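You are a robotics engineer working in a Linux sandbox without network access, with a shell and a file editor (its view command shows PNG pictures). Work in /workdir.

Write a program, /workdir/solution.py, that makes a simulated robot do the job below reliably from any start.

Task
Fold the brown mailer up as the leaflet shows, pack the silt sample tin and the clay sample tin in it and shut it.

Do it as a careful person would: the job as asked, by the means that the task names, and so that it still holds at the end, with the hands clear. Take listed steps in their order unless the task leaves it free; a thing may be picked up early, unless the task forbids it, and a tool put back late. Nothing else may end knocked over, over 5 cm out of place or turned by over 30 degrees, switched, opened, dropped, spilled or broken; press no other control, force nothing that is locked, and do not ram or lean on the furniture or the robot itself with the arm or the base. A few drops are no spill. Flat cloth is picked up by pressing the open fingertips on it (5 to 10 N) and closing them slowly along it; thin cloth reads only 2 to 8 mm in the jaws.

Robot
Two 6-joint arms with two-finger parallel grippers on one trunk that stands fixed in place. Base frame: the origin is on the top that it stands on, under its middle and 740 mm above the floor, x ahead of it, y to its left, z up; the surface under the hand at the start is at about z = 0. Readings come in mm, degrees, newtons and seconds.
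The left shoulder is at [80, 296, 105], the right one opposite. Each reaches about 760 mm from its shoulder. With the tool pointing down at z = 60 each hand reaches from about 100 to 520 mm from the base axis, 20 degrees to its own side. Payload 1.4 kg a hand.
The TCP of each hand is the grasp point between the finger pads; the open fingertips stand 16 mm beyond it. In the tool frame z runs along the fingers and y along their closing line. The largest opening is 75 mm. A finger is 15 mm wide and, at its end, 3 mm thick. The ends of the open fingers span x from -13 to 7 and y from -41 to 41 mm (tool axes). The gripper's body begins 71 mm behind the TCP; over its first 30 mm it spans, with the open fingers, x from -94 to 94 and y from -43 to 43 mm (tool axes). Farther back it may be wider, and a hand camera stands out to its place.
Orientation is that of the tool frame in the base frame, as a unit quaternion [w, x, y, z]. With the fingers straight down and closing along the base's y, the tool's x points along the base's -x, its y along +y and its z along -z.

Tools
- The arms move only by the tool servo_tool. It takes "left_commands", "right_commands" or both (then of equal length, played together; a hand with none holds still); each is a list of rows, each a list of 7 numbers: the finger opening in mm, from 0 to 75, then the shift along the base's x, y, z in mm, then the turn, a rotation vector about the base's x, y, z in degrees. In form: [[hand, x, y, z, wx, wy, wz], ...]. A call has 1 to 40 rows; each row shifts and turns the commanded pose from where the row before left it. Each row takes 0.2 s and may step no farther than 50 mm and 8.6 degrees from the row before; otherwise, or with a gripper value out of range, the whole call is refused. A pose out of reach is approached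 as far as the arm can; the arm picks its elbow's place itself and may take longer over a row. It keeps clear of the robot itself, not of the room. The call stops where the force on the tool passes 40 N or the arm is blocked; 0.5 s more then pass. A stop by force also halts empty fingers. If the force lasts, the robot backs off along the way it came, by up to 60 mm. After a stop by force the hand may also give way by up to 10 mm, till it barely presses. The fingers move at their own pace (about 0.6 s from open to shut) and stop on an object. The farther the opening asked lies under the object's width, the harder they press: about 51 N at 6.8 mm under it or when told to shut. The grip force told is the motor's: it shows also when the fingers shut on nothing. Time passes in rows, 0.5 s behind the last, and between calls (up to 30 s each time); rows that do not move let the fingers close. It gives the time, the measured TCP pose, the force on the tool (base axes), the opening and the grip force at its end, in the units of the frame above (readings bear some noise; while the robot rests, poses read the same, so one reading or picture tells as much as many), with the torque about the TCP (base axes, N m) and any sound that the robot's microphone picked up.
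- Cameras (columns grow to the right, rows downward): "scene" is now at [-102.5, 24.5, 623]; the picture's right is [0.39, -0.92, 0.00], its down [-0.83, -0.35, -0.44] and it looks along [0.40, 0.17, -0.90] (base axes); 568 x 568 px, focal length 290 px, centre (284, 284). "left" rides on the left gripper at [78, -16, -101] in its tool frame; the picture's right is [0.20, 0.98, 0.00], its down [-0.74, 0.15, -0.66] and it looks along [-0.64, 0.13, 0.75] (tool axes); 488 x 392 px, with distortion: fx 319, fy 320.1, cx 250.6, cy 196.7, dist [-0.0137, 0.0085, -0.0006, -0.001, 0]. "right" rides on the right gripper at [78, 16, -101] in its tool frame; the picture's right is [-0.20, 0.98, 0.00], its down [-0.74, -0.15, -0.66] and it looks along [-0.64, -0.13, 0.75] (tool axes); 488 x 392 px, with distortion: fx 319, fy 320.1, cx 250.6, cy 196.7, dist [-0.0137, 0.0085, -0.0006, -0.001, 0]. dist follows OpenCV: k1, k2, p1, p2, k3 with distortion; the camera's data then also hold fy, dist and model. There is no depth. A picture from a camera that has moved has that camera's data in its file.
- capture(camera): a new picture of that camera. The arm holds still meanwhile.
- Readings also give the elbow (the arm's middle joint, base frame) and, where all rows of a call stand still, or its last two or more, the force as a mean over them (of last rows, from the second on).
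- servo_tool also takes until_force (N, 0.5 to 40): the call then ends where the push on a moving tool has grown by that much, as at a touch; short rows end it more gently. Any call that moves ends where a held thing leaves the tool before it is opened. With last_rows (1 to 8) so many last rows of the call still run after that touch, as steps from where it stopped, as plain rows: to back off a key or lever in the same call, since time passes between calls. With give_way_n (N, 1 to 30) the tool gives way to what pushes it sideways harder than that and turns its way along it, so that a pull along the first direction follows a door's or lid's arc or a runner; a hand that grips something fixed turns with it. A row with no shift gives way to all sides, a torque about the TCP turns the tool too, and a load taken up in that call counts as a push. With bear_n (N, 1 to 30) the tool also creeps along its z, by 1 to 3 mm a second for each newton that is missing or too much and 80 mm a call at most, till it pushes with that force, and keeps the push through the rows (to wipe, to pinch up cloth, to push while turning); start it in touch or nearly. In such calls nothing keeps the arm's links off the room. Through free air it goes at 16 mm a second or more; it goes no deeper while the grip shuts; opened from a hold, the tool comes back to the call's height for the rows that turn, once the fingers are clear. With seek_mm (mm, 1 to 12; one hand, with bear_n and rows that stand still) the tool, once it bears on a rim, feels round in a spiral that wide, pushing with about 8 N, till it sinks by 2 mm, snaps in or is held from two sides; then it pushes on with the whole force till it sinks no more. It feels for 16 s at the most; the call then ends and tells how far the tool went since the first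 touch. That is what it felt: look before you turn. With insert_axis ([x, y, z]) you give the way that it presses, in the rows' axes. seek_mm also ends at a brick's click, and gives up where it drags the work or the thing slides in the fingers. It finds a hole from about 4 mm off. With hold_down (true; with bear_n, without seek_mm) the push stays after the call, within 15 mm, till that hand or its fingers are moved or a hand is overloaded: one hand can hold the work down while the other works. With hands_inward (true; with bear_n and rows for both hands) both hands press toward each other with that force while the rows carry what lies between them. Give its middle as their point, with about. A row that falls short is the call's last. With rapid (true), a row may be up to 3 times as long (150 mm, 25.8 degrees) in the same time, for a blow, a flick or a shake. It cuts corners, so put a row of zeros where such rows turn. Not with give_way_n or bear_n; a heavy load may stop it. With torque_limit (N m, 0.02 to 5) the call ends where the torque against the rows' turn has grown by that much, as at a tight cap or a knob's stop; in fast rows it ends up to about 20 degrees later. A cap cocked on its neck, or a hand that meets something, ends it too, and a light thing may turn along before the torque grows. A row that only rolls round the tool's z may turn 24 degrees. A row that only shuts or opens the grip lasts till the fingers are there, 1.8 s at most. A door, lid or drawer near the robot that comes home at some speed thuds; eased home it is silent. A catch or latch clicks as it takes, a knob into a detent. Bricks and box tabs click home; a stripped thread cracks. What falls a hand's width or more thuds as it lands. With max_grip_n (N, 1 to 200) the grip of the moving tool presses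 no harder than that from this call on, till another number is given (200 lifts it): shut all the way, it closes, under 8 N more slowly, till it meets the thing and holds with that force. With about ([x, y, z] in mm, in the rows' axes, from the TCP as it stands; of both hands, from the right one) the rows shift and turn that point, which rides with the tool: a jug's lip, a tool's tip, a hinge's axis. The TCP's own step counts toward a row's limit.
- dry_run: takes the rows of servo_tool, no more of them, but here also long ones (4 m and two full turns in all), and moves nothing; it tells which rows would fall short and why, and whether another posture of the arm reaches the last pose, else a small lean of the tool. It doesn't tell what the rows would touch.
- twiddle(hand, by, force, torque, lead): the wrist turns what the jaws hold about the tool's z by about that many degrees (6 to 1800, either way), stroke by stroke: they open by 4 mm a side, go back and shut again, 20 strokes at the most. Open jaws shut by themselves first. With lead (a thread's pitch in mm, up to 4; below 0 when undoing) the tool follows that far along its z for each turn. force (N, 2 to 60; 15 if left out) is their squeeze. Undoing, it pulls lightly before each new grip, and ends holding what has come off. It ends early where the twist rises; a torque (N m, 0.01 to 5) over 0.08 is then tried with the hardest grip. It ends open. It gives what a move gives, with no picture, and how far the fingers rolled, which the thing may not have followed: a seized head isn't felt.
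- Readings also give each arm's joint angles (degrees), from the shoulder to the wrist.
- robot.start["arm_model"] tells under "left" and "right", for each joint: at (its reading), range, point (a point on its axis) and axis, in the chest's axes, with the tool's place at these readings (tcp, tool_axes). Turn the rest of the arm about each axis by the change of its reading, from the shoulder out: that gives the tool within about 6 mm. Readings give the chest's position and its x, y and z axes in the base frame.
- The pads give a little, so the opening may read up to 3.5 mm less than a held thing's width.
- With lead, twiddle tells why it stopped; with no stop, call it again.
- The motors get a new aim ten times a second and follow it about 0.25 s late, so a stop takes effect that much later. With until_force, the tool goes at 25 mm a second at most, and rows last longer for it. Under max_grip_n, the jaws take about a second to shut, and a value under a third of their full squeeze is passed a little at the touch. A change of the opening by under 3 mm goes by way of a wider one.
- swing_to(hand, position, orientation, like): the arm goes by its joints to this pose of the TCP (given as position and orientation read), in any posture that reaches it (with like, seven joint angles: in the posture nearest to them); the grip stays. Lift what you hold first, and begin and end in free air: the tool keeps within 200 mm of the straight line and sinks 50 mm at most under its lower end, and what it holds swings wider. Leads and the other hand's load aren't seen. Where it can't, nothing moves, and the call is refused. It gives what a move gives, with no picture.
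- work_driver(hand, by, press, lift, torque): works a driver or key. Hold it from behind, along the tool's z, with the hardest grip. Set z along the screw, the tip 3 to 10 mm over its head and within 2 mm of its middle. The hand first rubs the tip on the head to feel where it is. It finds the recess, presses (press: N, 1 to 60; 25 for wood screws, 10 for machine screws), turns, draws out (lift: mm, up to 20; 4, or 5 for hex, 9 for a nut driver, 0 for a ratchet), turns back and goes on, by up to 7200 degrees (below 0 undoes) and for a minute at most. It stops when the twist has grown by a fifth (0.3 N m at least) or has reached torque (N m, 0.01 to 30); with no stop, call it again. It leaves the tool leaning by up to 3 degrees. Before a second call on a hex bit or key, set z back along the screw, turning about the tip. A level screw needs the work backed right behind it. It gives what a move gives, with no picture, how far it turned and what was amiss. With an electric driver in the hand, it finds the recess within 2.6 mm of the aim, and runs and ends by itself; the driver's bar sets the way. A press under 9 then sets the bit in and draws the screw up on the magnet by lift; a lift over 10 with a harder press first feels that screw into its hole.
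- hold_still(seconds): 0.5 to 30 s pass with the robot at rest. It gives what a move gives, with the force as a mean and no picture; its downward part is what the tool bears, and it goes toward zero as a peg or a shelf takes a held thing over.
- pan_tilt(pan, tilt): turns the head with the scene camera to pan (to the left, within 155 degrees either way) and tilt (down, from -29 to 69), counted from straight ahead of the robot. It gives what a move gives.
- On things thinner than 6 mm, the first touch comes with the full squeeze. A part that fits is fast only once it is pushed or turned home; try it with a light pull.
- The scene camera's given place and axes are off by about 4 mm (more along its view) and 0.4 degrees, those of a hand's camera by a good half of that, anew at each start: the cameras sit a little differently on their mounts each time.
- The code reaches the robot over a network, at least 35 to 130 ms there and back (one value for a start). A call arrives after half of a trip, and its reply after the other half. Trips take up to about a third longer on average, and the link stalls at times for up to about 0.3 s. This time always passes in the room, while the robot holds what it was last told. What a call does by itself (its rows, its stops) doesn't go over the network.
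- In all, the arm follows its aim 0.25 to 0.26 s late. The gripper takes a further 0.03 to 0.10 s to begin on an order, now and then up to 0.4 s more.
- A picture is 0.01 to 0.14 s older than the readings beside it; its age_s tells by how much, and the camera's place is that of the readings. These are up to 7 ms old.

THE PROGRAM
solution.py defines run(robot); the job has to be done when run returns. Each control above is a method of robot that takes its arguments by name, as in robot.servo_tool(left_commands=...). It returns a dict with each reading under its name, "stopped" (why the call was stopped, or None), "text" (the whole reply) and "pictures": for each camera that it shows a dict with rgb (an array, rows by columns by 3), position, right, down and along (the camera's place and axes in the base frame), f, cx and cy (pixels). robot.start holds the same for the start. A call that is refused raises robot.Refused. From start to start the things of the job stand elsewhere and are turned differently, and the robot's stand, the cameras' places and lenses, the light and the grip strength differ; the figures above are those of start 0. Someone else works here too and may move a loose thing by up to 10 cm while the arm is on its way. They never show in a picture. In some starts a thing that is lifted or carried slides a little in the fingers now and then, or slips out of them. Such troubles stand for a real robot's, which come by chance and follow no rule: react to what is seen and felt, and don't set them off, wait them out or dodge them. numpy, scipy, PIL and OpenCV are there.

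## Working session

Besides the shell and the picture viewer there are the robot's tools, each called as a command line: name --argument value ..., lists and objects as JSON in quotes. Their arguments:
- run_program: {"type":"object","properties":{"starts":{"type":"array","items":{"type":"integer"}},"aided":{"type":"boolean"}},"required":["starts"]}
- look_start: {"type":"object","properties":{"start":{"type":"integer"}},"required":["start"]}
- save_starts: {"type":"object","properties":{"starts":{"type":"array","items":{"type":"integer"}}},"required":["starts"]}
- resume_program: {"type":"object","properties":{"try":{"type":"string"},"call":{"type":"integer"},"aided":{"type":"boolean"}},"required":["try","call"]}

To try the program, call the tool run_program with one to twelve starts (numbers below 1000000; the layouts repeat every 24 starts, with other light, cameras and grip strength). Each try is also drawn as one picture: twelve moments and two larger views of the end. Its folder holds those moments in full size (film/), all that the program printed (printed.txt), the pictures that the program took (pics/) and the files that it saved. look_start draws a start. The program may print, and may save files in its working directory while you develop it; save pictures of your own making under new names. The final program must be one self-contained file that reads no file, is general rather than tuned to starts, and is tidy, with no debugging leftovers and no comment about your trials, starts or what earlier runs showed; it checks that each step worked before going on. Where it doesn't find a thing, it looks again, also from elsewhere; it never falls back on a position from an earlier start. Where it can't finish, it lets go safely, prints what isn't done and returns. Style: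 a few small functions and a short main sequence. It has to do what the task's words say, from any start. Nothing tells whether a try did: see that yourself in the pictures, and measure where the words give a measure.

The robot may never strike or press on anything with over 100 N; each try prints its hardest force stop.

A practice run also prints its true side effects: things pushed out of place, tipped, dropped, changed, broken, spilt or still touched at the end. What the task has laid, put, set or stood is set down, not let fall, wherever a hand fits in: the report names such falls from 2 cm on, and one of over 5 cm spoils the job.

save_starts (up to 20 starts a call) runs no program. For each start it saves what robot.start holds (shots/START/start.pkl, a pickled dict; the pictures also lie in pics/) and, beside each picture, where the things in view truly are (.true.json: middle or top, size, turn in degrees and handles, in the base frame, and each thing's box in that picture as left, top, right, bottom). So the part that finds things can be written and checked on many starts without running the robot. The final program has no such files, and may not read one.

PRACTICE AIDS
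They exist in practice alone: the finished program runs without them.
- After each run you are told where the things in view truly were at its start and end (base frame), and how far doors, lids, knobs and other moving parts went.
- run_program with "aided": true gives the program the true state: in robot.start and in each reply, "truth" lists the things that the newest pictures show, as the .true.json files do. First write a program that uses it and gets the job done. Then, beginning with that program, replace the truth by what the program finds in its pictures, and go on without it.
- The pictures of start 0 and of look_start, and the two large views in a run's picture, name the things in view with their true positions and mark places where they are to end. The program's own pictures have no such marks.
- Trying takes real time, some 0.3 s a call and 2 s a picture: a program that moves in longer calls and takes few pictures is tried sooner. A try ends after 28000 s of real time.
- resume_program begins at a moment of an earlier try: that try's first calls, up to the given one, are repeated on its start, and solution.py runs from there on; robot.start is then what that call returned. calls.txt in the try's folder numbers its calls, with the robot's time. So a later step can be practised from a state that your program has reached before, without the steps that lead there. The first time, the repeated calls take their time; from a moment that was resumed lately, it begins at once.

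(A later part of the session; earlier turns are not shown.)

run_program --starts '[123,129,133,142,141,125,128,139,120,126,131,136]' --aided true

```text
start 123: the program ran to its end; ended at 1415 s after 832 calls; force stops 0; side effects: silt tin on the floor; silt tin was dropped, not set down; picture: runs/095_start123/film.png
truly, at the start (base frame, mm): brown mailer middle [132.0, 124.0, 2.0], turned 99.0 degrees; silt sample tin middle [77.0, -143.0, 12.0], turned 152.0 degrees; brown mailer inside top [128.0, 123.0, 3.0], turned 99.0 degrees; clay sample tin middle [155.0, 450.0, 12.0], turned -6.0 degrees; brown mailer right front ear middle [195.0, 243.0, 2.0], turned to -0.0 degrees (shut 90.0, open 0.0); brown mailer front wall middle [213.0, 136.0, 2.0], turned to 0.0 degrees (shut 90.0, open 0.0); brown mailer right outer wall middle [115.0, 238.0, 2.0], turned to -0.0 degrees (shut 90.0, open 0.0); brown mailer right wall top middle [110.0, 269.0, 2.0], turned to 0.0 degrees (shut 90.0, open 0.0); brown mailer right inner wall middle [105.0, 299.0, 2.0], turned to 0.0 degrees (shut 90.0, open 0.0); brown mailer left front ear middle [228.0, 29.0, 2.0], turned to -0.0 degrees (shut 90.0, open 0.0); brown mailer left inner wall middle [160.0, -51.0, 2.0], turned to 0.0 degrees (shut 90.0, open 0.0); brown mailer left wall top middle [155.0, -21.0, 2.0], turned to 0.0 degrees (shut 90.0, open 0.0); brown mailer right back ear middle [36.0, 219.0, 2.0], turned to 0.0 degrees (shut 90.0, open 0.0); brown mailer left outer wall middle [150.0, 9.0, 2.0], turned to -0.0 degrees (shut 90.0, open 0.0); brown mailer back wall middle [52.0, 111.0, 2.0], turned to -0.0 degrees (shut 90.0, open 0.0)
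truly, at the end (base frame, mm): brown mailer middle [219.0, 0.0, 2.0], turned -117.0 degrees; brown mailer inside top [223.0, -2.0, 3.0], turned -117.0 degrees; clay sample tin middle [155.0, 450.0, 12.0], turned -6.0 degrees; brown mailer right lid wing middle [225.0, -111.0, 110.0], turned to -3.7 degrees (shut 90.0, open 0.0); brown mailer left lid wing middle [311.0, 62.0, 110.0], turned to 0.2 degrees (shut 90.0, open 0.0); brown mailer tuck flap middle [267.0, -24.0, 185.0], turned to 0.0 degrees (shut 90.0, open 0.0); brown mailer left wall top middle [258.0, 76.0, 57.0], turned to 82.1 degrees (shut 90.0, open 0.0); brown mailer lid middle [267.0, -24.0, 109.0], turned to 0.4 degrees (shut 90.0, open 0.0); brown mailer left inner wall middle [256.0, 73.0, 30.0], turned to 97.1 degrees (shut 90.0, open 0.0); brown mailer right wall top middle [181.0, -76.0, 57.0], turned to 80.5 degrees (shut 90.0, open 0.0); brown mailer right outer wall middle [179.0, -79.0, 29.0], turned to 89.6 degrees (shut 90.0, open 0.0); brown mailer back wall middle [267.0, -24.0, 29.0], turned to 89.8 degrees (shut 90.0, open 0.0); brown mailer front wall middle [171.0, 25.0, 29.0], turned to 90.7 degrees (shut 90.0, open 0.0)
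truly, parts that move: brown mailer right front ear turns from 90 (shut) to 0 (open) degrees: -0 at the start, -65.1 to 156 on the way, 89.5 at the end; brown mailer front wall turns from 90 (shut) to 0 (open) degrees: 0 at the start, -0.2 to 156.8 on the way, 90.7 at the end; brown mailer right outer wall turns from 90 (shut) to 0 (open) degrees: -0 at the start, -0 to 90.5 on the way, 89.6 at the end; brown mailer right wall top turns from 90 (shut) to 0 (open) degrees: 0 at the start, 0 to 80.5 on the way, 80.5 at the end; brown mailer right inner wall turns from 90 (shut) to 0 (open) degrees: 0 at the start, 0 to 108.6 on the way, 98.7 at the end; brown mailer left front ear turns from 90 (shut) to 0 (open) degrees: -0 at the start, -65.1 to 162.3 on the way, 89.5 at the end; brown mailer left inner wall turns from 90 (shut) to 0 (open) degrees: 0 at the start, 0 to 110 on the way, 97.1 at the end; brown mailer left wall top turns from 90 (shut) to 0 (open) degrees: 0 at the start, -0.9 to 82.4 on the way, 82.1 at the end
trouble 13 639 Trouble('an arm fell short') ['pack_tins:1985', 'move_aside:1268', 'pick_up:1228'] front=91 back=90 lfea=90 lbea=90 lwa=90 lri=82 lli=97 rfea=90 rbea=90 rwi=-4 rwa=90 rri=80 rli=99 @219,0,-117
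trouble 13 695 Trouble('a sample tin is not seen') ['pack_tins:1985', 'move_aside:1268', 'pick_up:1223'] front=91 back=90 lfea=90 lbea=90 lwa=90 lri=82 lli=97 rfea=90 rbea=90 rwi=-4 rwa=90 rri=80 rli=99 @219,0,-117
trouble 13 738 Trouble('a sample tin is not seen') ['pack_tins:1977', 'search_tins:1203'] front=91 back=90 lfea=90 lbea=90 lwa=90 lri=82 lli=97 rfea=90 rbea=90 rwi=-4 rwa=90 rri=80 rli=99 @219,0,-117
trouble 13 781 Trouble('a sample tin is not seen') ['pack_tins:1977', 'search_tins:1203'] front=91 back=90 lfea=90 lbea=90 lwa=90 lri=82 lli=97 rfea=90 rbea=90 rwi=-4 rwa=90 rri=80 rli=99 @219,0,-117
trouble 13 830 Trouble('a sample tin is not seen') ['pack_tins:1977', 'search_tins:1203'] front=91 back=90 lfea=90 lbea=90 lwa=90 lri=82 lli=97 rfea=90 rbea=90 rwi=-4 rwa=90 rri=80 rli=99 @219,0,-117
FAILED 13 Trouble(Trouble('a sample tin is not seen')) ['persist:2068'] front=91 back=90 lfea=90 lbea=90 lwa=90 lri=82 lli=97 rfea=90 rbea=90 rwi=-4 rwa=90 rri=80 rli=99 @219,0,-117

start 129: the program ran to its end; ended at 1405 s after 729 calls; force stops 0; side effects: none; picture: runs/095_start129/film.png
truly, at the start (base frame, mm): brown mailer middle [153.0, 145.0, 2.0], turned 99.0 degrees; silt sample tin middle [54.0, -87.0, 12.0], turned -30.0 degrees; brown mailer inside top [149.0, 145.0, 3.0], turned 99.0 degrees; clay sample tin middle [170.0, 471.0, 12.0], turned 89.0 degrees; brown mailer right front ear middle [215.0, 265.0, 2.0], turned to -0.0 degrees (shut 90.0, open 0.0); brown mailer front wall middle [234.0, 158.0, 2.0], turned to 0.0 degrees (shut 90.0, open 0.0); brown mailer right outer wall middle [135.0, 260.0, 2.0], turned to -0.0 degrees (shut 90.0, open 0.0); brown mailer right wall top middle [130.0, 291.0, 2.0], turned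 to 0.0 degrees (shut 90.0, open 0.0); brown mailer right inner wall middle [125.0, 320.0, 2.0], turned to 0.0 degrees (shut 90.0, open 0.0); brown mailer left front ear middle [250.0, 51.0, 2.0], turned to -0.0 degrees (shut 90.0, open 0.0); brown mailer left inner wall middle [181.0, -29.0, 2.0], turned to 0.0 degrees (shut 90.0, open 0.0); brown mailer right back ear middle [57.0, 240.0, 2.0], turned to 0.0 degrees (shut 90.0, open 0.0); brown mailer left outer wall middle [172.0, 31.0, 2.0], turned to -0.0 degrees (shut 90.0, open 0.0); brown mailer back wall middle [73.0, 133.0, 2.0], turned to -0.0 degrees (shut 90.0, open 0.0); brown mailer left wall top middle [177.0, 0.0, 2.0], turned to 0.0 degrees (shut 90.0, open 0.0); brown mailer left back ear middle [91.0, 26.0, 2.0], turned to 0.0 degrees (shut 90.0, open 0.0)
truly, at the end (base frame, mm): clay sample tin middle [201.0, -74.0, 15.0], turned 55.0 degrees; brown mailer right wall top middle [199.0, -133.0, 57.0], turned to 82.0 degrees (shut 90.0, open 0.0); brown mailer right inner wall middle [199.0, -129.0, 30.0], turned to 97.2 degrees (shut 90.0, open 0.0); brown mailer lid middle [206.0, -48.0, 55.0], turned to 90.5 degrees (shut 90.0, open 0.0); brown mailer left wall top middle [212.0, 37.0, 57.0], turned to 82.2 degrees (shut 90.0, open 0.0); brown mailer left outer wall middle [213.0, 41.0, 29.0], turned to 89.5 degrees (shut 90.0, open 0.0); brown mailer left inner wall middle [212.0, 34.0, 30.0], turned to 97.0 degrees (shut 90.0, open 0.0); brown mailer front wall middle [151.0, -43.0, 29.0], turned to 89.0 degrees (shut 90.0, open 0.0)
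truly, parts that move: brown mailer right front ear turns from 90 (shut) to 0 (open) degrees: -0 at the start, -65.7 to 90.8 on the way, 89.5 at the end; brown mailer front wall turns from 90 (shut) to 0 (open) degrees: 0 at the start, -0.2 to 156.9 on the way, 89 at the end; brown mailer right outer wall turns from 90 (shut) to 0 (open) degrees: -0 at the start, -0 to 90.5 on the way, 89.5 at the end; brown mailer right wall top turns from 90 (shut) to 0 (open) degrees: 0 at the start, -0.1 to 92.9 on the way, 82 at the end; brown mailer right inner wall turns from 90 (shut) to 0 (open) degrees: 0 at the start, 0 to 110 on the way, 97.2 at the end; brown mailer left front ear turns from 90 (shut) to 0 (open) degrees: -0 at the start, -65.7 to 161 on the way, 89.5 at the end; brown mailer left inner wall turns from 90 (shut) to 0 (open) degrees: 0 at the start, 0 to 107.6 on the way, 97 at the end; brown mailer right back ear turns from 90 (shut) to 0 (open) degrees: 0 at the start, -38 to 145.3 on the way, 89.4 at the end
trouble 6 345 Trouble('the back panel does not stay folded') ['lift_lid:1779', 'check:1730'] back=26 rwi=28 @111,6,-96
ALL OK 1405.4 front=89 back=91 lid=90 flap=89 lfea=90 lbea=90 lwi=95 lwa=90 lri=82 lli=97 rfea=90 rbea=89 rwi=96 rwa=90 rri=82 rli=97 @205,-48,-95

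start 133: the program ran to its end; ended at 1417 s after 704 calls; force stops 0; side effects: none; picture: runs/095_start133/film.png
truly, at the start (base frame, mm): brown mailer middle [139.0, -136.0, 2.0], turned 72.0 degrees; silt sample tin middle [51.0, -484.0, 12.0], turned -137.0 degrees; brown mailer inside top [135.0, -135.0, 3.0], turned 72.0 degrees; clay sample tin middle [84.0, 113.0, 12.0], turned 32.0 degrees; brown mailer left front ear middle [181.0, -264.0, 2.0], turned to -0.0 degrees (shut 90.0, open 0.0); brown mailer front wall middle [216.0, -161.0, 2.0], turned to 0.0 degrees (shut 90.0, open 0.0); brown mailer right front ear middle [249.0, -58.0, 2.0], turned to -0.0 degrees (shut 90.0, open 0.0); brown mailer left outer wall middle [102.0, -246.0, 2.0], turned to -0.0 degrees (shut 90.0, open 0.0); brown mailer left wall top middle [93.0, -275.0, 2.0], turned to 0.0 degrees (shut 90.0, open 0.0); brown mailer left inner wall middle [83.0, -304.0, 2.0], turned to 0.0 degrees (shut 90.0, open 0.0); brown mailer right inner wall middle [194.0, 33.0, 2.0], turned to 0.0 degrees (shut 90.0, open 0.0); brown mailer right outer wall middle [175.0, -26.0, 2.0], turned to -0.0 degrees (shut 90.0, open 0.0); brown mailer right wall top middle [184.0, 4.0, 2.0], turned to 0.0 degrees (shut 90.0, open 0.0); brown mailer left back ear middle [29.0, -214.0, 2.0], turned to 0.0 degrees (shut 90.0, open 0.0); brown mailer back wall middle [61.0, -110.0, 2.0], turned to -0.0 degrees (shut 90.0, open 0.0); brown mailer right back ear middle [96.0, -8.0, 2.0], turned to 0.0 degrees (shut 90.0, open 0.0)
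truly, at the end (base frame, mm): clay sample tin middle [197.0, -68.0, 15.0], turned 8.0 degrees; brown mailer right wall top middle [195.0, -128.0, 57.0], turned to 81.7 degrees (shut 90.0, open 0.0); brown mailer right outer wall middle [195.0, -131.0, 29.0], turned to 89.5 degrees (shut 90.0, open 0.0); brown mailer right inner wall middle [195.0, -124.0, 31.0], turned to 97.5 degrees (shut 90.0, open 0.0); brown mailer lid middle [200.0, -43.0, 55.0], turned to 90.1 degrees (shut 90.0, open 0.0); brown mailer left wall top middle [205.0, 42.0, 57.0], turned to 80.5 degrees (shut 90.0, open 0.0); brown mailer left outer wall middle [206.0, 46.0, 29.0], turned to 89.6 degrees (shut 90.0, open 0.0); brown mailer left inner wall middle [205.0, 39.0, 31.0], turned to 98.6 degrees (shut 90.0, open 0.0); brown mailer front wall middle [146.0, -39.0, 29.0], turned to 89.0 degrees (shut 90.0, open 0.0)
truly, parts that move: brown mailer left front ear turns from 90 (shut) to 0 (open) degrees: -0 at the start, -64.2 to 161.8 on the way, 89.5 at the end; brown mailer front wall turns from 90 (shut) to 0 (open) degrees: 0 at the start, -0.2 to 156.5 on the way, 89 at the end; brown mailer right front ear turns from 90 (shut) to 0 (open) degrees: -0 at the start, -64.2 to 97.5 on the way, 89.7 at the end; brown mailer left outer wall turns from 90 (shut) to 0 (open) degrees: -0 at the start, -0.1 to 90.6 on the way, 89.6 at the end; brown mailer left wall top turns from 90 (shut) to 0 (open) degrees: 0 at the start, -0.9 to 80.5 on the way, 80.5 at the end; brown mailer left inner wall turns from 90 (shut) to 0 (open) degrees: 0 at the start, 0 to 111.3 on the way, 98.6 at the end; brown mailer right inner wall turns from 90 (shut) to 0 (open) degrees: 0 at the start, 0 to 103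 on the way, 97.5 at the end; brown mailer right outer wall turns from 90 (shut) to 0 (open) degrees: -0 at the start, -0 to 90.6 on the way, 89.5 at the end
ALL OK 1417.3 front=89 back=91 lid=90 flap=90 lfea=90 lbea=90 lwi=96 lwa=90 lri=80 lli=99 rfea=90 rbea=90 rwi=95 rwa=90 rri=82 rli=98 @200,-43,-94

start 142: the program ran to its end; ended at 1361 s after 717 calls; force stops 0; side effects: none; picture: runs/095_start142/film.png
truly, at the start (base frame, mm): brown mailer middle [232.0, -369.0, 2.0], turned -23.0 degrees; silt sample tin middle [132.0, -67.0, 12.0], turned -123.0 degrees; brown mailer inside top [234.0, -365.0, 3.0], turned -23.0 degrees; clay sample tin middle [582.0, -493.0, 12.0], turned -166.0 degrees; brown mailer front wall middle [200.0, -443.0, 2.0], turned to 0.0 degrees (shut 90.0, open 0.0); brown mailer right front ear middle [300.0, -485.0, 2.0], turned to -0.0 degrees (shut 90.0, open 0.0); brown mailer right outer wall middle [339.0, -415.0, 2.0], turned to -0.0 degrees (shut 90.0, open 0.0); brown mailer left outer wall middle [126.0, -323.0, 2.0], turned to -0.0 degrees (shut 90.0, open 0.0); brown mailer right wall top middle [367.0, -427.0, 2.0], turned to 0.0 degrees (shut 90.0, open 0.0); brown mailer left wall top middle [97.0, -310.0, 2.0], turned to 0.0 degrees (shut 90.0, open 0.0); brown mailer right inner wall middle [395.0, -439.0, 2.0], turned to 0.0 degrees (shut 90.0, open 0.0); brown mailer left inner wall middle [69.0, -298.0, 2.0], turned to 0.0 degrees (shut 90.0, open 0.0); brown mailer back wall middle [264.0, -294.0, 2.0], turned to -0.0 degrees (shut 90.0, open 0.0); brown mailer right back ear middle [363.0, -338.0, 2.0], turned to 0.0 degrees (shut 90.0, open 0.0); brown mailer left back ear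 middle [164.0, -252.0, 2.0], turned to 0.0 degrees (shut 90.0, open 0.0); mailer leaflet middle [487.0, -66.0, 133.0], turned -45.0 degrees
truly, at the end (base frame, mm): silt sample tin middle [144.0, -70.0, 15.0], turned -101.0 degrees; brown mailer right wall top middle [141.0, -128.0, 57.0], turned to 83.0 degrees (shut 90.0, open 0.0); brown mailer right outer wall middle [140.0, -132.0, 29.0], turned to 89.5 degrees (shut 90.0, open 0.0); brown mailer right inner wall middle [141.0, -125.0, 30.0], turned to 96.2 degrees (shut 90.0, open 0.0); mailer leaflet middle [500.0, -72.0, 133.0], turned -45.0 degrees; brown mailer left wall top middle [151.0, 42.0, 57.0], turned to 80.6 degrees (shut 90.0, open 0.0); brown mailer lid middle [146.0, -43.0, 59.0], turned to 86.0 degrees (shut 90.0, open 0.0); brown mailer left outer wall middle [152.0, 45.0, 29.0], turned to 89.6 degrees (shut 90.0, open 0.0); brown mailer left inner wall middle [151.0, 38.0, 31.0], turned to 98.6 degrees (shut 90.0, open 0.0); brown mailer tuck flap middle [95.0, -40.0, 37.0], turned to 93.4 degrees (shut 90.0, open 0.0); brown mailer front wall middle [92.0, -40.0, 29.0], turned to 89.0 degrees (shut 90.0, open 0.0)
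truly, parts that move: brown mailer front wall turns from 90 (shut) to 0 (open) degrees: 0 at the start, -0.1 to 157.9 on the way, 89 at the end; brown mailer right front ear turns from 90 (shut) to 0 (open) degrees: -0 at the start, -68.7 to 149.4 on the way, 89.5 at the end; brown mailer right outer wall turns from 90 (shut) to 0 (open) degrees: -0 at the start, -0.2 to 90.7 on the way, 89.5 at the end; brown mailer left outer wall turns from 90 (shut) to 0 (open) degrees: -0 at the start, -0.5 to 90.6 on the way, 89.6 at the end; brown mailer right wall top turns from 90 (shut) to 0 (open) degrees: 0 at the start, 0 to 83.2 on the way, 83 at the end; brown mailer left wall top turns from 90 (shut) to 0 (open) degrees: 0 at the start, -0.9 to 80.6 on the way, 80.6 at the end; brown mailer right inner wall turns from 90 (shut) to 0 (open) degrees: 0 at the start, 0 to 107.8 on the way, 96.2 at the end; brown mailer left inner wall turns from 90 (shut) to 0 (open) degrees: 0 at the start, 0 to 111.3 on the way, 98.6 at the end
trouble 2 87 Trouble('a sample tin cannot be moved aside') ['clear_table:1284', 'move_aside:1267']  @232,-369,-23
ALL OK 1361.3 front=89 back=91 lid=86 flap=93 lfea=90 lbea=90 lwi=95 lwa=90 lri=81 lli=99 rfea=90 rbea=90 rwi=96 rwa=90 rri=83 rli=96 @210,-48,-94

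start 141: the program ran to its end; ended at 1379 s after 709 calls; force stops 0; side effects: none; picture: runs/095_start141/film.png
truly, at the start (base frame, mm): brown mailer middle [281.0, -305.0, 2.0], turned -79.0 degrees; silt sample tin middle [126.0, -89.0, 12.0], turned -70.0 degrees; brown mailer inside top [285.0, -304.0, 3.0], turned -79.0 degrees; clay sample tin middle [408.0, -582.0, 12.0], turned 132.0 degrees; brown mailer right front ear middle [222.0, -427.0, 2.0], turned to -0.0 degrees (shut 90.0, open 0.0); brown mailer right inner wall middle [313.0, -479.0, 2.0], turned to 0.0 degrees (shut 90.0, open 0.0); brown mailer right wall top middle [308.0, -450.0, 2.0], turned to 0.0 degrees (shut 90.0, open 0.0); brown mailer right outer wall middle [302.0, -419.0, 2.0], turned to -0.0 degrees (shut 90.0, open 0.0); brown mailer front wall middle [201.0, -320.0, 2.0], turned to 0.0 degrees (shut 90.0, open 0.0); brown mailer right back ear middle [380.0, -397.0, 2.0], turned to 0.0 degrees (shut 90.0, open 0.0); mailer leaflet middle [496.0, -51.0, 133.0], turned -34.0 degrees; brown mailer back wall middle [361.0, -290.0, 2.0], turned to -0.0 degrees (shut 90.0, open 0.0); brown mailer left front ear middle [183.0, -213.0, 2.0], turned to -0.0 degrees (shut 90.0, open 0.0); brown mailer right lid wing middle [458.0, -371.0, 2.0], turned to 0.0 degrees (shut 90.0, open 0.0); brown mailer left outer wall middle [260.0, -191.0, 2.0], turned to -0.0 degrees (shut 90.0, open 0.0); brown mailer lid middle [440.0, -276.0, 2.0], turned to -0.0 degrees (shut 90.0, open 0.0)
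truly, at the end (base frame, mm): silt sample tin middle [139.0, -69.0, 15.0], turned 38.0 degrees; brown mailer right wall top middle [139.0, -124.0, 57.0], turned to 83.5 degrees (shut 90.0, open 0.0); brown mailer right outer wall middle [138.0, -127.0, 29.0], turned to 89.5 degrees (shut 90.0, open 0.0); brown mailer right inner wall middle [139.0, -120.0, 30.0], turned to 95.7 degrees (shut 90.0, open 0.0); mailer leaflet middle [501.0, -57.0, 133.0], turned -34.0 degrees; brown mailer back wall middle [196.0, -41.0, 29.0], turned to 91.4 degrees (shut 90.0, open 0.0); brown mailer left wall top middle [148.0, 46.0, 57.0], turned to 81.4 degrees (shut 90.0, open 0.0); brown mailer lid middle [143.0, -39.0, 55.0], turned to 89.7 degrees (shut 90.0, open 0.0); brown mailer left outer wall middle [148.0, 50.0, 29.0], turned to 89.6 degrees (shut 90.0, open 0.0); brown mailer left inner wall middle [147.0, 43.0, 31.0], turned to 97.8 degrees (shut 90.0, open 0.0); brown mailer tuck flap middle [92.0, -36.0, 30.0], turned to 89.9 degrees (shut 90.0, open 0.0); brown mailer front wall middle [89.0, -36.0, 29.0], turned to 89.0 degrees (shut 90.0, open 0.0)
truly, parts that move: brown mailer right front ear turns from 90 (shut) to 0 (open) degrees: -0 at the start, -52 to 164 on the way, 89.5 at the end; brown mailer right inner wall turns from 90 (shut) to 0 (open) degrees: 0 at the start, 0 to 103.6 on the way, 95.7 at the end; brown mailer right wall top turns from 90 (shut) to 0 (open) degrees: 0 at the start, 0 to 83.6 on the way, 83.5 at the end; brown mailer right outer wall turns from 90 (shut) to 0 (open) degrees: -0 at the start, -0.1 to 90.6 on the way, 89.5 at the end; brown mailer front wall turns from 90 (shut) to 0 (open) degrees: 0 at the start, 0 to 152.8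 on the way, 89 at the end; brown mailer right back ear turns from 90 (shut) to 0 (open) degrees: 0 at the start, -67.2 to 153.3 on the way, 89.5 at the end; brown mailer back wall turns from 90 (shut) to 0 (open) degrees: -0 at the start, -0 to 158.9 on the way, 91.4 at the end; brown mailer left front ear turns from 90 (shut) to 0 (open) degrees: -0 at the start, -52 to 163.1 on the way, 89.5 at the end
trouble 6 312 Trouble('the back panel does not stay folded') ['lift_lid:1779', 'check:1730'] back=23 rwi=28 @95,-3,-94
ALL OK 1379.1 front=89 back=91 lid=90 flap=90 lfea=90 lbea=90 lwi=96 lwa=90 lri=81 lli=98 rfea=90 rbea=90 rwi=96 rwa=90 rri=84 rli=96 @208,-41,-93

start 125: the program ran to its end; ended at 1379 s after 757 calls; force stops 0; side effects: none; picture: runs/095_start125/film.png
truly, at the start (base frame, mm): brown mailer middle [248.0, -348.0, 2.0], turned -75.0 degrees; silt sample tin middle [40.0, 87.0, 12.0], turned 22.0 degrees; brown mailer inside top [251.0, -347.0, 3.0], turned -75.0 degrees; clay sample tin middle [434.0, -499.0, 12.0], turned -161.0 degrees; brown mailer right front ear middle [198.0, -473.0, 2.0], turned to -0.0 degrees (shut 90.0, open 0.0); brown mailer right wall top middle [286.0, -490.0, 2.0], turned to 0.0 degrees (shut 90.0, open 0.0); brown mailer right inner wall middle [293.0, -519.0, 2.0], turned to 0.0 degrees (shut 90.0, open 0.0); brown mailer right outer wall middle [278.0, -460.0, 2.0], turned to -0.0 degrees (shut 90.0, open 0.0); brown mailer front wall middle [169.0, -369.0, 2.0], turned to 0.0 degrees (shut 90.0, open 0.0); brown mailer right back ear middle [353.0, -432.0, 2.0], turned to 0.0 degrees (shut 90.0, open 0.0); brown mailer back wall middle [326.0, -327.0, 2.0], turned to -0.0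 degrees (shut 90.0, open 0.0); brown mailer left front ear middle [142.0, -264.0, 2.0], turned to -0.0 degrees (shut 90.0, open 0.0); brown mailer right lid wing middle [429.0, -400.0, 2.0], turned to 0.0 degrees (shut 90.0, open 0.0); brown mailer left outer wall middle [218.0, -236.0, 2.0], turned to -0.0 degrees (shut 90.0, open 0.0); mailer leaflet middle [543.0, -94.0, 133.0], turned -51.0 degrees; brown mailer left wall top middle [210.0, -206.0, 2.0], turned to 0.0 degrees (shut 90.0, open 0.0)
truly, at the end (base frame, mm): brown mailer middle [212.0, -42.0, 2.0], turned -92.0 degrees; silt sample tin middle [209.0, -70.0, 15.0], turned -76.0 degrees; brown mailer right wall top middle [209.0, -128.0, 57.0], turned to 80.2 degrees (shut 90.0, open 0.0); brown mailer right outer wall middle [209.0, -131.0, 29.0], turned to 89.6 degrees (shut 90.0, open 0.0); brown mailer right inner wall middle [209.0, -124.0, 31.0], turned to 99.0 degrees (shut 90.0, open 0.0); brown mailer left wall top middle [216.0, 43.0, 57.0], turned to 81.3 degrees (shut 90.0, open 0.0); brown mailer lid middle [212.0, -42.0, 54.0], turned to 91.1 degrees (shut 90.0, open 0.0); brown mailer back wall middle [265.0, -44.0, 29.0], turned to 91.4 degrees (shut 90.0, open 0.0); brown mailer left inner wall middle [215.0, 39.0, 31.0], turned to 97.9 degrees (shut 90.0, open 0.0); mailer leaflet middle [545.0, -102.0, 133.0], turned -50.0 degrees; brown mailer front wall middle [158.0, -40.0, 29.0], turned to 89.0 degrees (shut 90.0, open 0.0)
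truly, parts that move: brown mailer right front ear turns from 90 (shut) to 0 (open) degrees: -0 at the start, -59.8 to 92 on the way, 89.5 at the end; brown mailer right wall top turns from 90 (shut) to 0 (open) degrees: 0 at the start, 0 to 86.1 on the way, 80.2 at the end; brown mailer right inner wall turns from 90 (shut) to 0 (open) degrees: 0 at the start, 0 to 110.2 on the way, 99 at the end; brown mailer right outer wall turns from 90 (shut) to 0 (open) degrees: -0 at the start, -0 to 90.6 on the way, 89.6 at the end; brown mailer front wall turns from 90 (shut) to 0 (open) degrees: 0 at the start, 0 to 155.1 on the way, 89 at the end; brown mailer right back ear turns from 90 (shut) to 0 (open) degrees: 0 at the start, -41.5 to 158.2 on the way, 89.5 at the end; brown mailer back wall turns from 90 (shut) to 0 (open) degrees: -0 at the start, -0 to 151.4 on the way, 91.4 at the end; brown mailer left front ear turns from 90 (shut) to 0 (open) degrees: -0 at the start, -32.9 to 90.9 on the way, 89.5 at the end
trouble 2 82 Trouble('an arm fell short') ['clear_table:1284', 'move_aside:1268', 'pick_up:1227']  @248,-348,-75
trouble 2 93 Trouble('an arm fell short') ['clear_table:1284', 'move_aside:1268', 'pick_up:1227']  @248,-348,-75
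trouble 2 104 Trouble('an arm fell short') ['clear_table:1284', 'move_aside:1268', 'pick_up:1227']  @248,-348,-75
trouble 6 324 Trouble('the back panel does not stay folded') ['lift_lid:1779', 'check:1730'] back=17 rwi=26 @97,0,-96
ALL OK 1379.0 front=89 back=91 lid=91 flap=88 lfea=90 lbea=90 lwi=97 lwa=90 lri=81 lli=98 rfea=90 rbea=90 rwi=98 rwa=90 rri=80 rli=99 @212,-42,-92

start 128: the program ran to its end; ended at 1306 s after 702 calls; force stops 0; side effects: none; picture: runs/095_start128/film.png
truly, at the start (base frame, mm): brown mailer middle [150.0, 152.0, 2.0], turned 84.0 degrees; silt sample tin middle [86.0, -136.0, 12.0], turned 38.0 degrees; brown mailer inside top [147.0, 152.0, 3.0], turned 84.0 degrees; clay sample tin middle [164.0, 529.0, 12.0], turned 160.0 degrees; brown mailer right front ear middle [242.0, 251.0, 2.0], turned to -0.0 degrees (shut 90.0, open 0.0); brown mailer front wall middle [231.0, 143.0, 2.0], turned to 0.0 degrees (shut 90.0, open 0.0); brown mailer right inner wall middle [170.0, 328.0, 2.0], turned to 0.0 degrees (shut 90.0, open 0.0); brown mailer right wall top middle [167.0, 298.0, 2.0], turned to 0.0 degrees (shut 90.0, open 0.0); brown mailer right outer wall middle [163.0, 267.0, 2.0], turned to -0.0 degrees (shut 90.0, open 0.0); brown mailer right back ear middle [83.0, 269.0, 2.0], turned to 0.0 degrees (shut 90.0, open 0.0); brown mailer left front ear middle [218.0, 35.0, 2.0], turned to -0.0 degrees (shut 90.0, open 0.0); brown mailer back wall middle [69.0, 161.0, 2.0], turned to -0.0 degrees (shut 90.0, open 0.0); brown mailer left outer wall middle [138.0, 37.0, 2.0], turned to -0.0 degrees (shut 90.0, open 0.0); brown mailer left inner wall middle [131.0, -24.0, 2.0], turned to 0.0 degrees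 (shut 90.0, open 0.0); brown mailer left wall top middle [134.0, 6.0, 2.0], turned to 0.0 degrees (shut 90.0, open 0.0); brown mailer right lid wing middle [0.0, 266.0, 2.0], turned to 0.0 degrees (shut 90.0, open 0.0)
truly, at the end (base frame, mm): clay sample tin middle [198.0, -80.0, 15.0], turned 116.0 degrees; brown mailer right wall top middle [197.0, -130.0, 57.0], turned to 81.6 degrees (shut 90.0, open 0.0); brown mailer right outer wall middle [197.0, -133.0, 29.0], turned to 89.5 degrees (shut 90.0, open 0.0); brown mailer right inner wall middle [197.0, -126.0, 31.0], turned to 97.5 degrees (shut 90.0, open 0.0); brown mailer lid middle [202.0, -45.0, 55.0], turned to 90.3 degrees (shut 90.0, open 0.0); brown mailer left wall top middle [207.0, 40.0, 57.0], turned to 81.1 degrees (shut 90.0, open 0.0); brown mailer left outer wall middle [207.0, 43.0, 29.0], turned to 89.6 degrees (shut 90.0, open 0.0); brown mailer left inner wall middle [206.0, 36.0, 31.0], turned to 98.0 degrees (shut 90.0, open 0.0); brown mailer front wall middle [147.0, -42.0, 29.0], turned to 89.0 degrees (shut 90.0, open 0.0)
truly, parts that move: brown mailer right front ear turns from 90 (shut) to 0 (open) degrees: -0 at the start, -74.4 to 161 on the way, 89.5 at the end; brown mailer front wall turns from 90 (shut) to 0 (open) degrees: 0 at the start, -0.1 to 159.7 on the way, 89 at the end; brown mailer right inner wall turns from 90 (shut) to 0 (open) degrees: 0 at the start, 0 to 106.3 on the way, 97.5 at the end; brown mailer right wall top turns from 90 (shut) to 0 (open) degrees: 0 at the start, -0.7 to 94.4 on the way, 81.6 at the end; brown mailer right outer wall turns from 90 (shut) to 0 (open) degrees: -0 at the start, -0 to 90.6 on the way, 89.5 at the end; brown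 mailer right back ear turns from 90 (shut) to 0 (open) degrees: 0 at the start, -67.9 to 157.7 on the way, 89.5 at the end; brown mailer left front ear turns from 90 (shut) to 0 (open) degrees: -0 at the start, -74.4 to 140.2 on the way, 89.5 at the end; brown mailer back wall turns from 90 (shut) to 0 (open) degrees: -0 at the start, -0 to 158.3 on the way, 91.4 at the end
trouble 6 319 Trouble('the back panel does not stay folded') ['lift_lid:1779', 'check:1730'] back=13 rwi=27 @91,3,-97
ALL OK 1305.6 front=89 back=91 lid=90 flap=89 lfea=90 lbea=90 lwi=95 lwa=90 lri=81 lli=98 rfea=90 rbea=90 rwi=96 rwa=90 rri=82 rli=98 @202,-45,-93

start 139: the program ran to its end; ended at 45 s after 4 calls; force stops 0; side effects: none; picture: runs/095_start139/film.png
truly, at the start (base frame, mm): brown mailer middle [146.0, 71.0, 2.0], turned 103.0 degrees; silt sample tin middle [2.0, -144.0, 12.0], turned -56.0 degrees; brown mailer inside top [142.0, 70.0, 3.0], turned 103.0 degrees; clay sample tin middle [217.0, 324.0, 12.0], turned -33.0 degrees; brown mailer right front ear middle [200.0, 194.0, 2.0], turned to -0.0 degrees (shut 90.0, open 0.0); brown mailer front wall middle [225.0, 89.0, 2.0], turned to 0.0 degrees (shut 90.0, open 0.0); brown mailer left inner wall middle [184.0, -102.0, 2.0], turned to 0.0 degrees (shut 90.0, open 0.0); brown mailer right inner wall middle [107.0, 244.0, 2.0], turned to 0.0 degrees (shut 90.0, open 0.0); brown mailer right wall top middle [114.0, 214.0, 2.0], turned to 0.0 degrees (shut 90.0, open 0.0); brown mailer right outer wall middle [120.0, 184.0, 2.0], turned to -0.0 degrees (shut 90.0, open 0.0); brown mailer left wall top middle [178.0, -72.0, 2.0], turned to 0.0 degrees (shut 90.0, open 0.0); brown mailer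 left front ear middle [248.0, -17.0, 2.0], turned to -0.0 degrees (shut 90.0, open 0.0); brown mailer left outer wall middle [171.0, -42.0, 2.0], turned to -0.0 degrees (shut 90.0, open 0.0); brown mailer right back ear middle [44.0, 159.0, 2.0], turned to 0.0 degrees (shut 90.0, open 0.0); brown mailer left back ear middle [91.0, -53.0, 2.0], turned to 0.0 degrees (shut 90.0, open 0.0); brown mailer back wall middle [66.0, 53.0, 2.0], turned to -0.0 degrees (shut 90.0, open 0.0)
truly, at the end (base frame, mm): brown mailer middle [146.0, 71.0, 2.0], turned 103.0 degrees; silt sample tin middle [2.0, -144.0, 12.0], turned -56.0 degrees; brown mailer inside top [142.0, 70.0, 3.0], turned 103.0 degrees; clay sample tin middle [217.0, 324.0, 12.0], turned -33.0 degrees; brown mailer right front ear middle [200.0, 194.0, 2.0], turned to -0.0 degrees (shut 90.0, open 0.0); brown mailer left inner wall middle [184.0, -102.0, 2.0], turned to 0.0 degrees (shut 90.0, open 0.0); brown mailer front wall middle [225.0, 89.0, 2.0], turned to 0.0 degrees (shut 90.0, open 0.0); brown mailer left wall top middle [178.0, -72.0, 2.0], turned to 0.0 degrees (shut 90.0, open 0.0); brown mailer right inner wall middle [107.0, 244.0, 2.0], turned to 0.0 degrees (shut 90.0, open 0.0); brown mailer right wall top middle [114.0, 214.0, 2.0], turned to 0.0 degrees (shut 90.0, open 0.0); brown mailer right outer wall middle [120.0, 184.0, 2.0], turned to -0.0 degrees (shut 90.0, open 0.0); brown mailer left front ear middle [248.0, -17.0, 2.0], turned to -0.0 degrees (shut 90.0, open 0.0); brown mailer left outer wall middle [171.0, -42.0, 2.0], turned to -0.0 degrees (shut 90.0, open 0.0); brown mailer left back ear middle [91.0, -53.0, 2.0], turned to 0.0 degrees (shut 90.0, open 0.0); brown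 mailer right back ear middle [44.0, 159.0, 2.0], turned to 0.0 degrees (shut 90.0, open 0.0); brown mailer left lid wing middle [8.0, -59.0, 2.0], turned to 0.0 degrees (shut 90.0, open 0.0)
truly, parts that move: brown mailer right front ear turns from 90 (shut) to 0 (open) degrees: -0 at the start, -0 to -0 on the way, -0 at the end; brown mailer front wall turns from 90 (shut) to 0 (open) degrees: 0 at the start, 0 to 0 on the way, 0 at the end; brown mailer left inner wall turns from 90 (shut) to 0 (open) degrees: 0 at the start, 0 to 0 on the way, 0 at the end; brown mailer right inner wall turns from 90 (shut) to 0 (open) degrees: 0 at the start, 0 to 0 on the way, 0 at the end; brown mailer right wall top turns from 90 (shut) to 0 (open) degrees: 0 at the start, 0 to 0 on the way, 0 at the end; brown mailer right outer wall turns from 90 (shut) to 0 (open) degrees: -0 at the start, -0 to -0 on the way, -0 at the end; brown mailer left wall top turns from 90 (shut) to 0 (open) degrees: 0 at the start, 0 to 0 on the way, 0 at the end; brown mailer left front ear turns from 90 (shut) to 0 (open) degrees: -0 at the start, -0 to -0 on the way, -0 at the end
trouble 0 0 NoWay('no free way is found for the left arm') ['survey:1077', 'park:962', 'travel:951']  @146,71,103
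trouble 0 3 NoWay('no free way is found for the left arm') ['survey:1077', 'park:962', 'travel:951']  @146,71,103
trouble 0 3 NoWay('no free way is found for the left arm') ['survey:1077', 'park:962', 'travel:951']  @146,71,103
trouble 0 3 NoWay('no free way is found for the left arm') ['survey:1077', 'park:962', 'travel:951']  @146,71,103
trouble 0 3 NoWay('no free way is found for the left arm') ['survey:1077', 'park:962', 'travel:951']  @146,71,103
FAILED 0 Trouble(NoWay('no free way is found for the left arm')) ['persist:2068']  @146,71,103

start 120: the program ran to its end; ended at 1035 s after 568 calls; force stops 1, the hardest at 42 N; side effects: none; picture: runs/095_start120/film.png
truly, at the start (base frame, mm): brown mailer middle [136.0, 154.0, 2.0], turned -89.0 degrees; silt sample tin middle [117.0, 486.0, 12.0], turned 150.0 degrees; brown mailer inside top [140.0, 154.0, 3.0], turned -89.0 degrees; clay sample tin middle [338.0, -176.0, 12.0], turned 123.0 degrees; brown mailer tuck flap middle [374.0, 158.0, 2.0], turned to -0.0 degrees (shut 90.0, open 0.0); brown mailer left lid wing middle [297.0, 253.0, 2.0], turned to 0.0 degrees (shut 90.0, open 0.0); brown mailer lid middle [298.0, 156.0, 2.0], turned to -0.0 degrees (shut 90.0, open 0.0); mailer leaflet middle [517.0, 105.0, 133.0], turned -80.0 degrees; brown mailer left back ear middle [215.0, 263.0, 2.0], turned to 0.0 degrees (shut 90.0, open 0.0); brown mailer back wall middle [218.0, 155.0, 2.0], turned to -0.0 degrees (shut 90.0, open 0.0); brown mailer right lid wing middle [300.0, 59.0, 2.0], turned to 0.0 degrees (shut 90.0, open 0.0); brown mailer right back ear middle [218.0, 46.0, 2.0], turned to 0.0 degrees (shut 90.0, open 0.0); brown mailer left outer wall middle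 [134.0, 270.0, 2.0], turned to -0.0 degrees (shut 90.0, open 0.0); brown mailer left wall top middle [134.0, 300.0, 2.0], turned to 0.0 degrees (shut 90.0, open 0.0); brown mailer left inner wall middle [133.0, 331.0, 2.0], turned to 0.0 degrees (shut 90.0, open 0.0); brown mailer right outer wall middle [138.0, 38.0, 2.0], turned to -0.0 degrees (shut 90.0, open 0.0)
truly, at the end (base frame, mm): brown mailer middle [230.0, -89.0, 55.0], turned -48.0 degrees; brown mailer inside top [231.0, -88.0, 51.0], turned -48.0 degrees; clay sample tin middle [218.0, -382.0, 12.0], turned -87.0 degrees; brown mailer right front ear middle [306.0, -136.0, 85.0], turned to 88.2 degrees (shut 90.0, open 0.0); brown mailer right outer wall middle [317.0, -159.0, 55.0], turned to 39.3 degrees (shut 90.0, open 0.0); brown mailer right wall top middle [347.0, -163.0, 55.0], turned to 15.7 degrees (shut 90.0, open 0.0); brown mailer right inner wall middle [358.0, -136.0, 55.0], turned to 67.1 degrees (shut 90.0, open 0.0); brown mailer front wall middle [251.0, -70.0, 108.0], turned to 92.5 degrees (shut 90.0, open 0.0); brown mailer right back ear middle [306.0, -136.0, 26.0], turned to 88.0 degrees (shut 90.0, open 0.0); brown mailer right lid wing middle [369.0, -81.0, 20.0], turned to 61.4 degrees (shut 90.0, open 0.0); mailer leaflet middle [517.0, 105.0, 133.0], turned -80.0 degrees; brown mailer back wall middle [251.0, -70.0, 3.0], turned to 92.5 degrees (shut 90.0, open 0.0); brown mailer left lid wing middle [246.0, 56.0, 3.0], turned to 0.4 degrees (shut 90.0, open 0.0); brown mailer left front ear middle [194.0, -10.0, 85.0], turned to 93.8 degrees (shut 90.0, open 0.0); brown mailer tuck flap middle [367.0, 34.0, 2.0], turned to 0.5 degrees (shut 90.0, open 0.0); brown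 mailer lid middle [310.0, -17.0, 3.0], turned to -3.3 degrees (shut 90.0, open 0.0)
truly, parts that move: brown mailer tuck flap turns from 90 (shut) to 0 (open) degrees: -0 at the start, -0.3 to 0.5 on the way, 0.5 at the end; brown mailer left lid wing turns from 90 (shut) to 0 (open) degrees: 0 at the start, -0.1 to 0.4 on the way, 0.4 at the end; brown mailer lid turns from 90 (shut) to 0 (open) degrees: -0 at the start, -9.4 to 12.2 on the way, -3.3 at the end; brown mailer left back ear turns from 90 (shut) to 0 (open) degrees: 0 at the start, -66.6 to 153 on the way, 90.6 at the end; brown mailer back wall turns from 90 (shut) to 0 (open) degrees: -0 at the start, -0 to 158.7 on the way, 92.5 at the end; brown mailer right lid wing turns from 90 (shut) to 0 (open) degrees: 0 at the start, 0 to 71.5 on the way, 61.4 at the end; brown mailer right back ear turns from 90 (shut) to 0 (open) degrees: 0 at the start, -66.6 to 151.5 on the way, 88 at the end; brown mailer left outer wall turns from 90 (shut) to 0 (open) degrees: -0 at the start, -0.1 to 1.8 on the way, 0.3 at the end
trouble 6 244 Trouble('the back panel does not stay folded') ['lift_lid:1779', 'check:1730'] back=16 rwi=27 @99,2,-96
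trouble 11 486 Trouble('the right side wall is not heard to lock') ['lock_side:1951', 'roll_side_in:1944'] front=92 back=82 lid=-4 lfea=94 lbea=91 rfea=88 rbea=88 rwi=59 rwa=64 rri=34 rli=74 @218,-12,-62
trouble 11 522 Trouble('the right side wall is not heard to lock') ['lock_side:1951', 'roll_side_in:1944'] front=92 back=83 lid=-6 lfea=94 lbea=91 rfea=88 rbea=89 rwi=59 rwa=64 rri=34 rli=74 @215,-19,-61
trouble 11 544 Trouble('stopped in row 17 (right hand): the force on the tool passed its limit at 42 N (the readings are from after the ['lock_side:1951', 'roll_side_in:1935', 'stroke:1002'] front=90 back=88 lid=-6 lfea=94 lbea=91 rfea=89 rbea=92 rwi=62 rwa=82 rli=113 @215,-16,-59
trouble 11 556 Trouble('the mailer is not made out') ['lock_side:1951', 'roll_side_in:1931', 'approach:996'] front=93 back=89 lid=-5 lfea=94 lbea=91 rfea=92 rbea=83 rwi=61 rwa=30 rri=17 rli=71 @239,-123,-55 tilt83
trouble 11 563 Trouble('the mailer is not made out') ['lock_side:1951', 'roll_side_in:1931', 'approach:996'] front=93 back=93 lfea=94 lbea=91 rfea=88 rbea=88 rwi=61 rwa=34 rri=16 rli=67 @231,-89,-49 tilt93
FAILED 11 Trouble(Trouble('the mailer is not made out')) ['persist:2068'] front=92 back=92 lid=-3 lfea=94 lbea=91 rfea=88 rbea=88 rwi=61 rwa=39 rri=16 rli=67 @230,-89,-48 tilt90

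start 126: the program ran to its end; ended at 1181 s after 610 calls; force stops 0; side effects: none; picture: runs/095_start126/film.png
truly, at the start (base frame, mm): brown mailer middle [131.0, 134.0, 2.0], turned -110.0 degrees; silt sample tin middle [282.0, 462.0, 12.0], turned 90.0 degrees; brown mailer inside top [135.0, 132.0, 3.0], turned -110.0 degrees; clay sample tin middle [148.0, -184.0, 12.0], turned -1.0 degrees; brown mailer left inner wall middle [192.0, 300.0, 2.0], turned to 0.0 degrees (shut 90.0, open 0.0); brown mailer left wall top middle [181.0, 272.0, 2.0], turned to 0.0 degrees (shut 90.0, open 0.0); brown mailer left front ear middle [93.0, 263.0, 2.0], turned to -0.0 degrees (shut 90.0, open 0.0); brown mailer left outer wall middle [171.0, 243.0, 2.0], turned to -0.0 degrees (shut 90.0, open 0.0); brown mailer right lid wing middle [250.0, -13.0, 2.0], turned to 0.0 degrees (shut 90.0, open 0.0); brown mailer left back ear middle [243.0, 208.0, 2.0], turned to 0.0 degrees (shut 90.0, open 0.0); brown mailer tuck flap middle [354.0, 52.0, 2.0], turned to -0.0 degrees (shut 90.0, open 0.0); brown mailer right back ear middle [169.0, 4.0, 2.0], turned to 0.0 degrees (shut 90.0, open 0.0); brown mailer front wall middle [55.0, 162.0, 2.0], turned to 0.0 degrees (shut 90.0, open 0.0); brown mailer lid middle [282.0, 78.0, 2.0], turned to -0.0 degrees (shut 90.0, open 0.0); brown mailer left lid wing middle [317.0, 169.0, 2.0], turned to 0.0 degrees (shut 90.0, open 0.0); brown mailer right inner wall middle [70.0, -33.0, 2.0], turned to 0.0 degrees (shut 90.0, open 0.0)
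truly, at the end (base frame, mm): silt sample tin middle [204.0, -70.0, 15.0], turned 75.0 degrees; brown mailer right wall top middle [202.0, -129.0, 57.0], turned to 82.5 degrees (shut 90.0, open 0.0); mailer leaflet middle [498.0, 212.0, 133.0], turned -92.0 degrees; brown mailer right outer wall middle [202.0, -132.0, 29.0], turned to 89.5 degrees (shut 90.0, open 0.0); brown mailer right inner wall middle [202.0, -125.0, 30.0], turned to 96.7 degrees (shut 90.0, open 0.0); brown mailer left wall top middle [215.0, 41.0, 57.0], turned to 81.6 degrees (shut 90.0, open 0.0); brown mailer lid middle [209.0, -44.0, 54.0], turned to 91.0 degrees (shut 90.0, open 0.0); brown mailer left outer wall middle [215.0, 44.0, 29.0], turned to 89.5 degrees (shut 90.0, open 0.0); brown mailer left inner wall middle [215.0, 37.0, 31.0], turned to 97.6 degrees (shut 90.0, open 0.0); brown mailer front wall middle [154.0, -40.0, 29.0], turned to 89.0 degrees (shut 90.0, open 0.0)
truly, parts that move: brown mailer left inner wall turns from 90 (shut) to 0 (open) degrees: 0 at the start, 0 to 108 on the way, 97.6 at the end; brown mailer left wall top turns from 90 (shut) to 0 (open) degrees: 0 at the start, -0.9 to 81.7 on the way, 81.6 at the end; brown mailer left front ear turns from 90 (shut) to 0 (open) degrees: -0 at the start, -68.1 to 160.5 on the way, 89.5 at the end; brown mailer left outer wall turns from 90 (shut) to 0 (open) degrees: -0 at the start, -0.2 to 90.5 on the way, 89.5 at the end; brown mailer right lid wing turns from 90 (shut) to 0 (open) degrees: 0 at the start, -33.6 to 165.4 on the way, 94.3 at the end; brown mailer left back ear turns from 90 (shut) to 0 (open) degrees: 0 at the start, -68.4 to 152.7 on the way, 89.5 at the end; brown mailer tuck flap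 turns from 90 (shut) to 0 (open) degrees: -0 at the start, -0 to 126.3 on the way, 88.6 at the end; brown mailer right back ear turns from 90 (shut) to 0 (open) degrees: 0 at the start, -68.4 to 158 on the way, 89.5 at the end
ALL OK 1180.8 front=89 back=91 lid=91 flap=89 lfea=90 lbea=90 lwi=96 lwa=90 lri=82 lli=98 rfea=90 rbea=90 rwi=94 rwa=90 rri=82 rli=97 @208,-44,-94

start 131: the program ran to its end; ended at 1116 s after 618 calls; force stops 0; side effects: none; picture: runs/095_start131/film.png
truly, at the start (base frame, mm): brown mailer middle [132.0, -129.0, 2.0], turned -105.0 degrees; silt sample tin middle [270.0, 89.0, 12.0], turned -100.0 degrees; brown mailer inside top [136.0, -130.0, 3.0], turned -105.0 degrees; clay sample tin middle [105.0, -484.0, 12.0], turned -59.0 degrees; brown mailer tuck flap middle [362.0, -189.0, 2.0], turned to -0.0 degrees (shut 90.0, open 0.0); brown mailer right lid wing middle [264.0, -264.0, 2.0], turned to 0.0 degrees (shut 90.0, open 0.0); brown mailer lid middle [288.0, -170.0, 2.0], turned to -0.0 degrees (shut 90.0, open 0.0); brown mailer right back ear middle [182.0, -254.0, 2.0], turned to 0.0 degrees (shut 90.0, open 0.0); brown mailer left lid wing middle [313.0, -76.0, 2.0], turned to 0.0 degrees (shut 90.0, open 0.0); brown mailer back wall middle [211.0, -150.0, 2.0], turned to -0.0 degrees (shut 90.0, open 0.0); mailer leaflet middle [498.0, -23.0, 133.0], turned -78.0 degrees; brown mailer left back ear middle [237.0, -44.0, 2.0], turned to 0.0 degrees (shut 90.0, open 0.0); brown mailer right outer wall middle [102.0, -241.0, 2.0], turned to -0.0 degrees (shut 90.0, open 0.0); brown mailer right wall top middle [95.0, -271.0, 2.0], turned to 0.0 degrees (shut 90.0, open 0.0); brown mailer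 right inner wall middle [87.0, -300.0, 2.0], turned to 0.0 degrees (shut 90.0, open 0.0); brown mailer left inner wall middle [177.0, 42.0, 2.0], turned to 0.0 degrees (shut 90.0, open 0.0)
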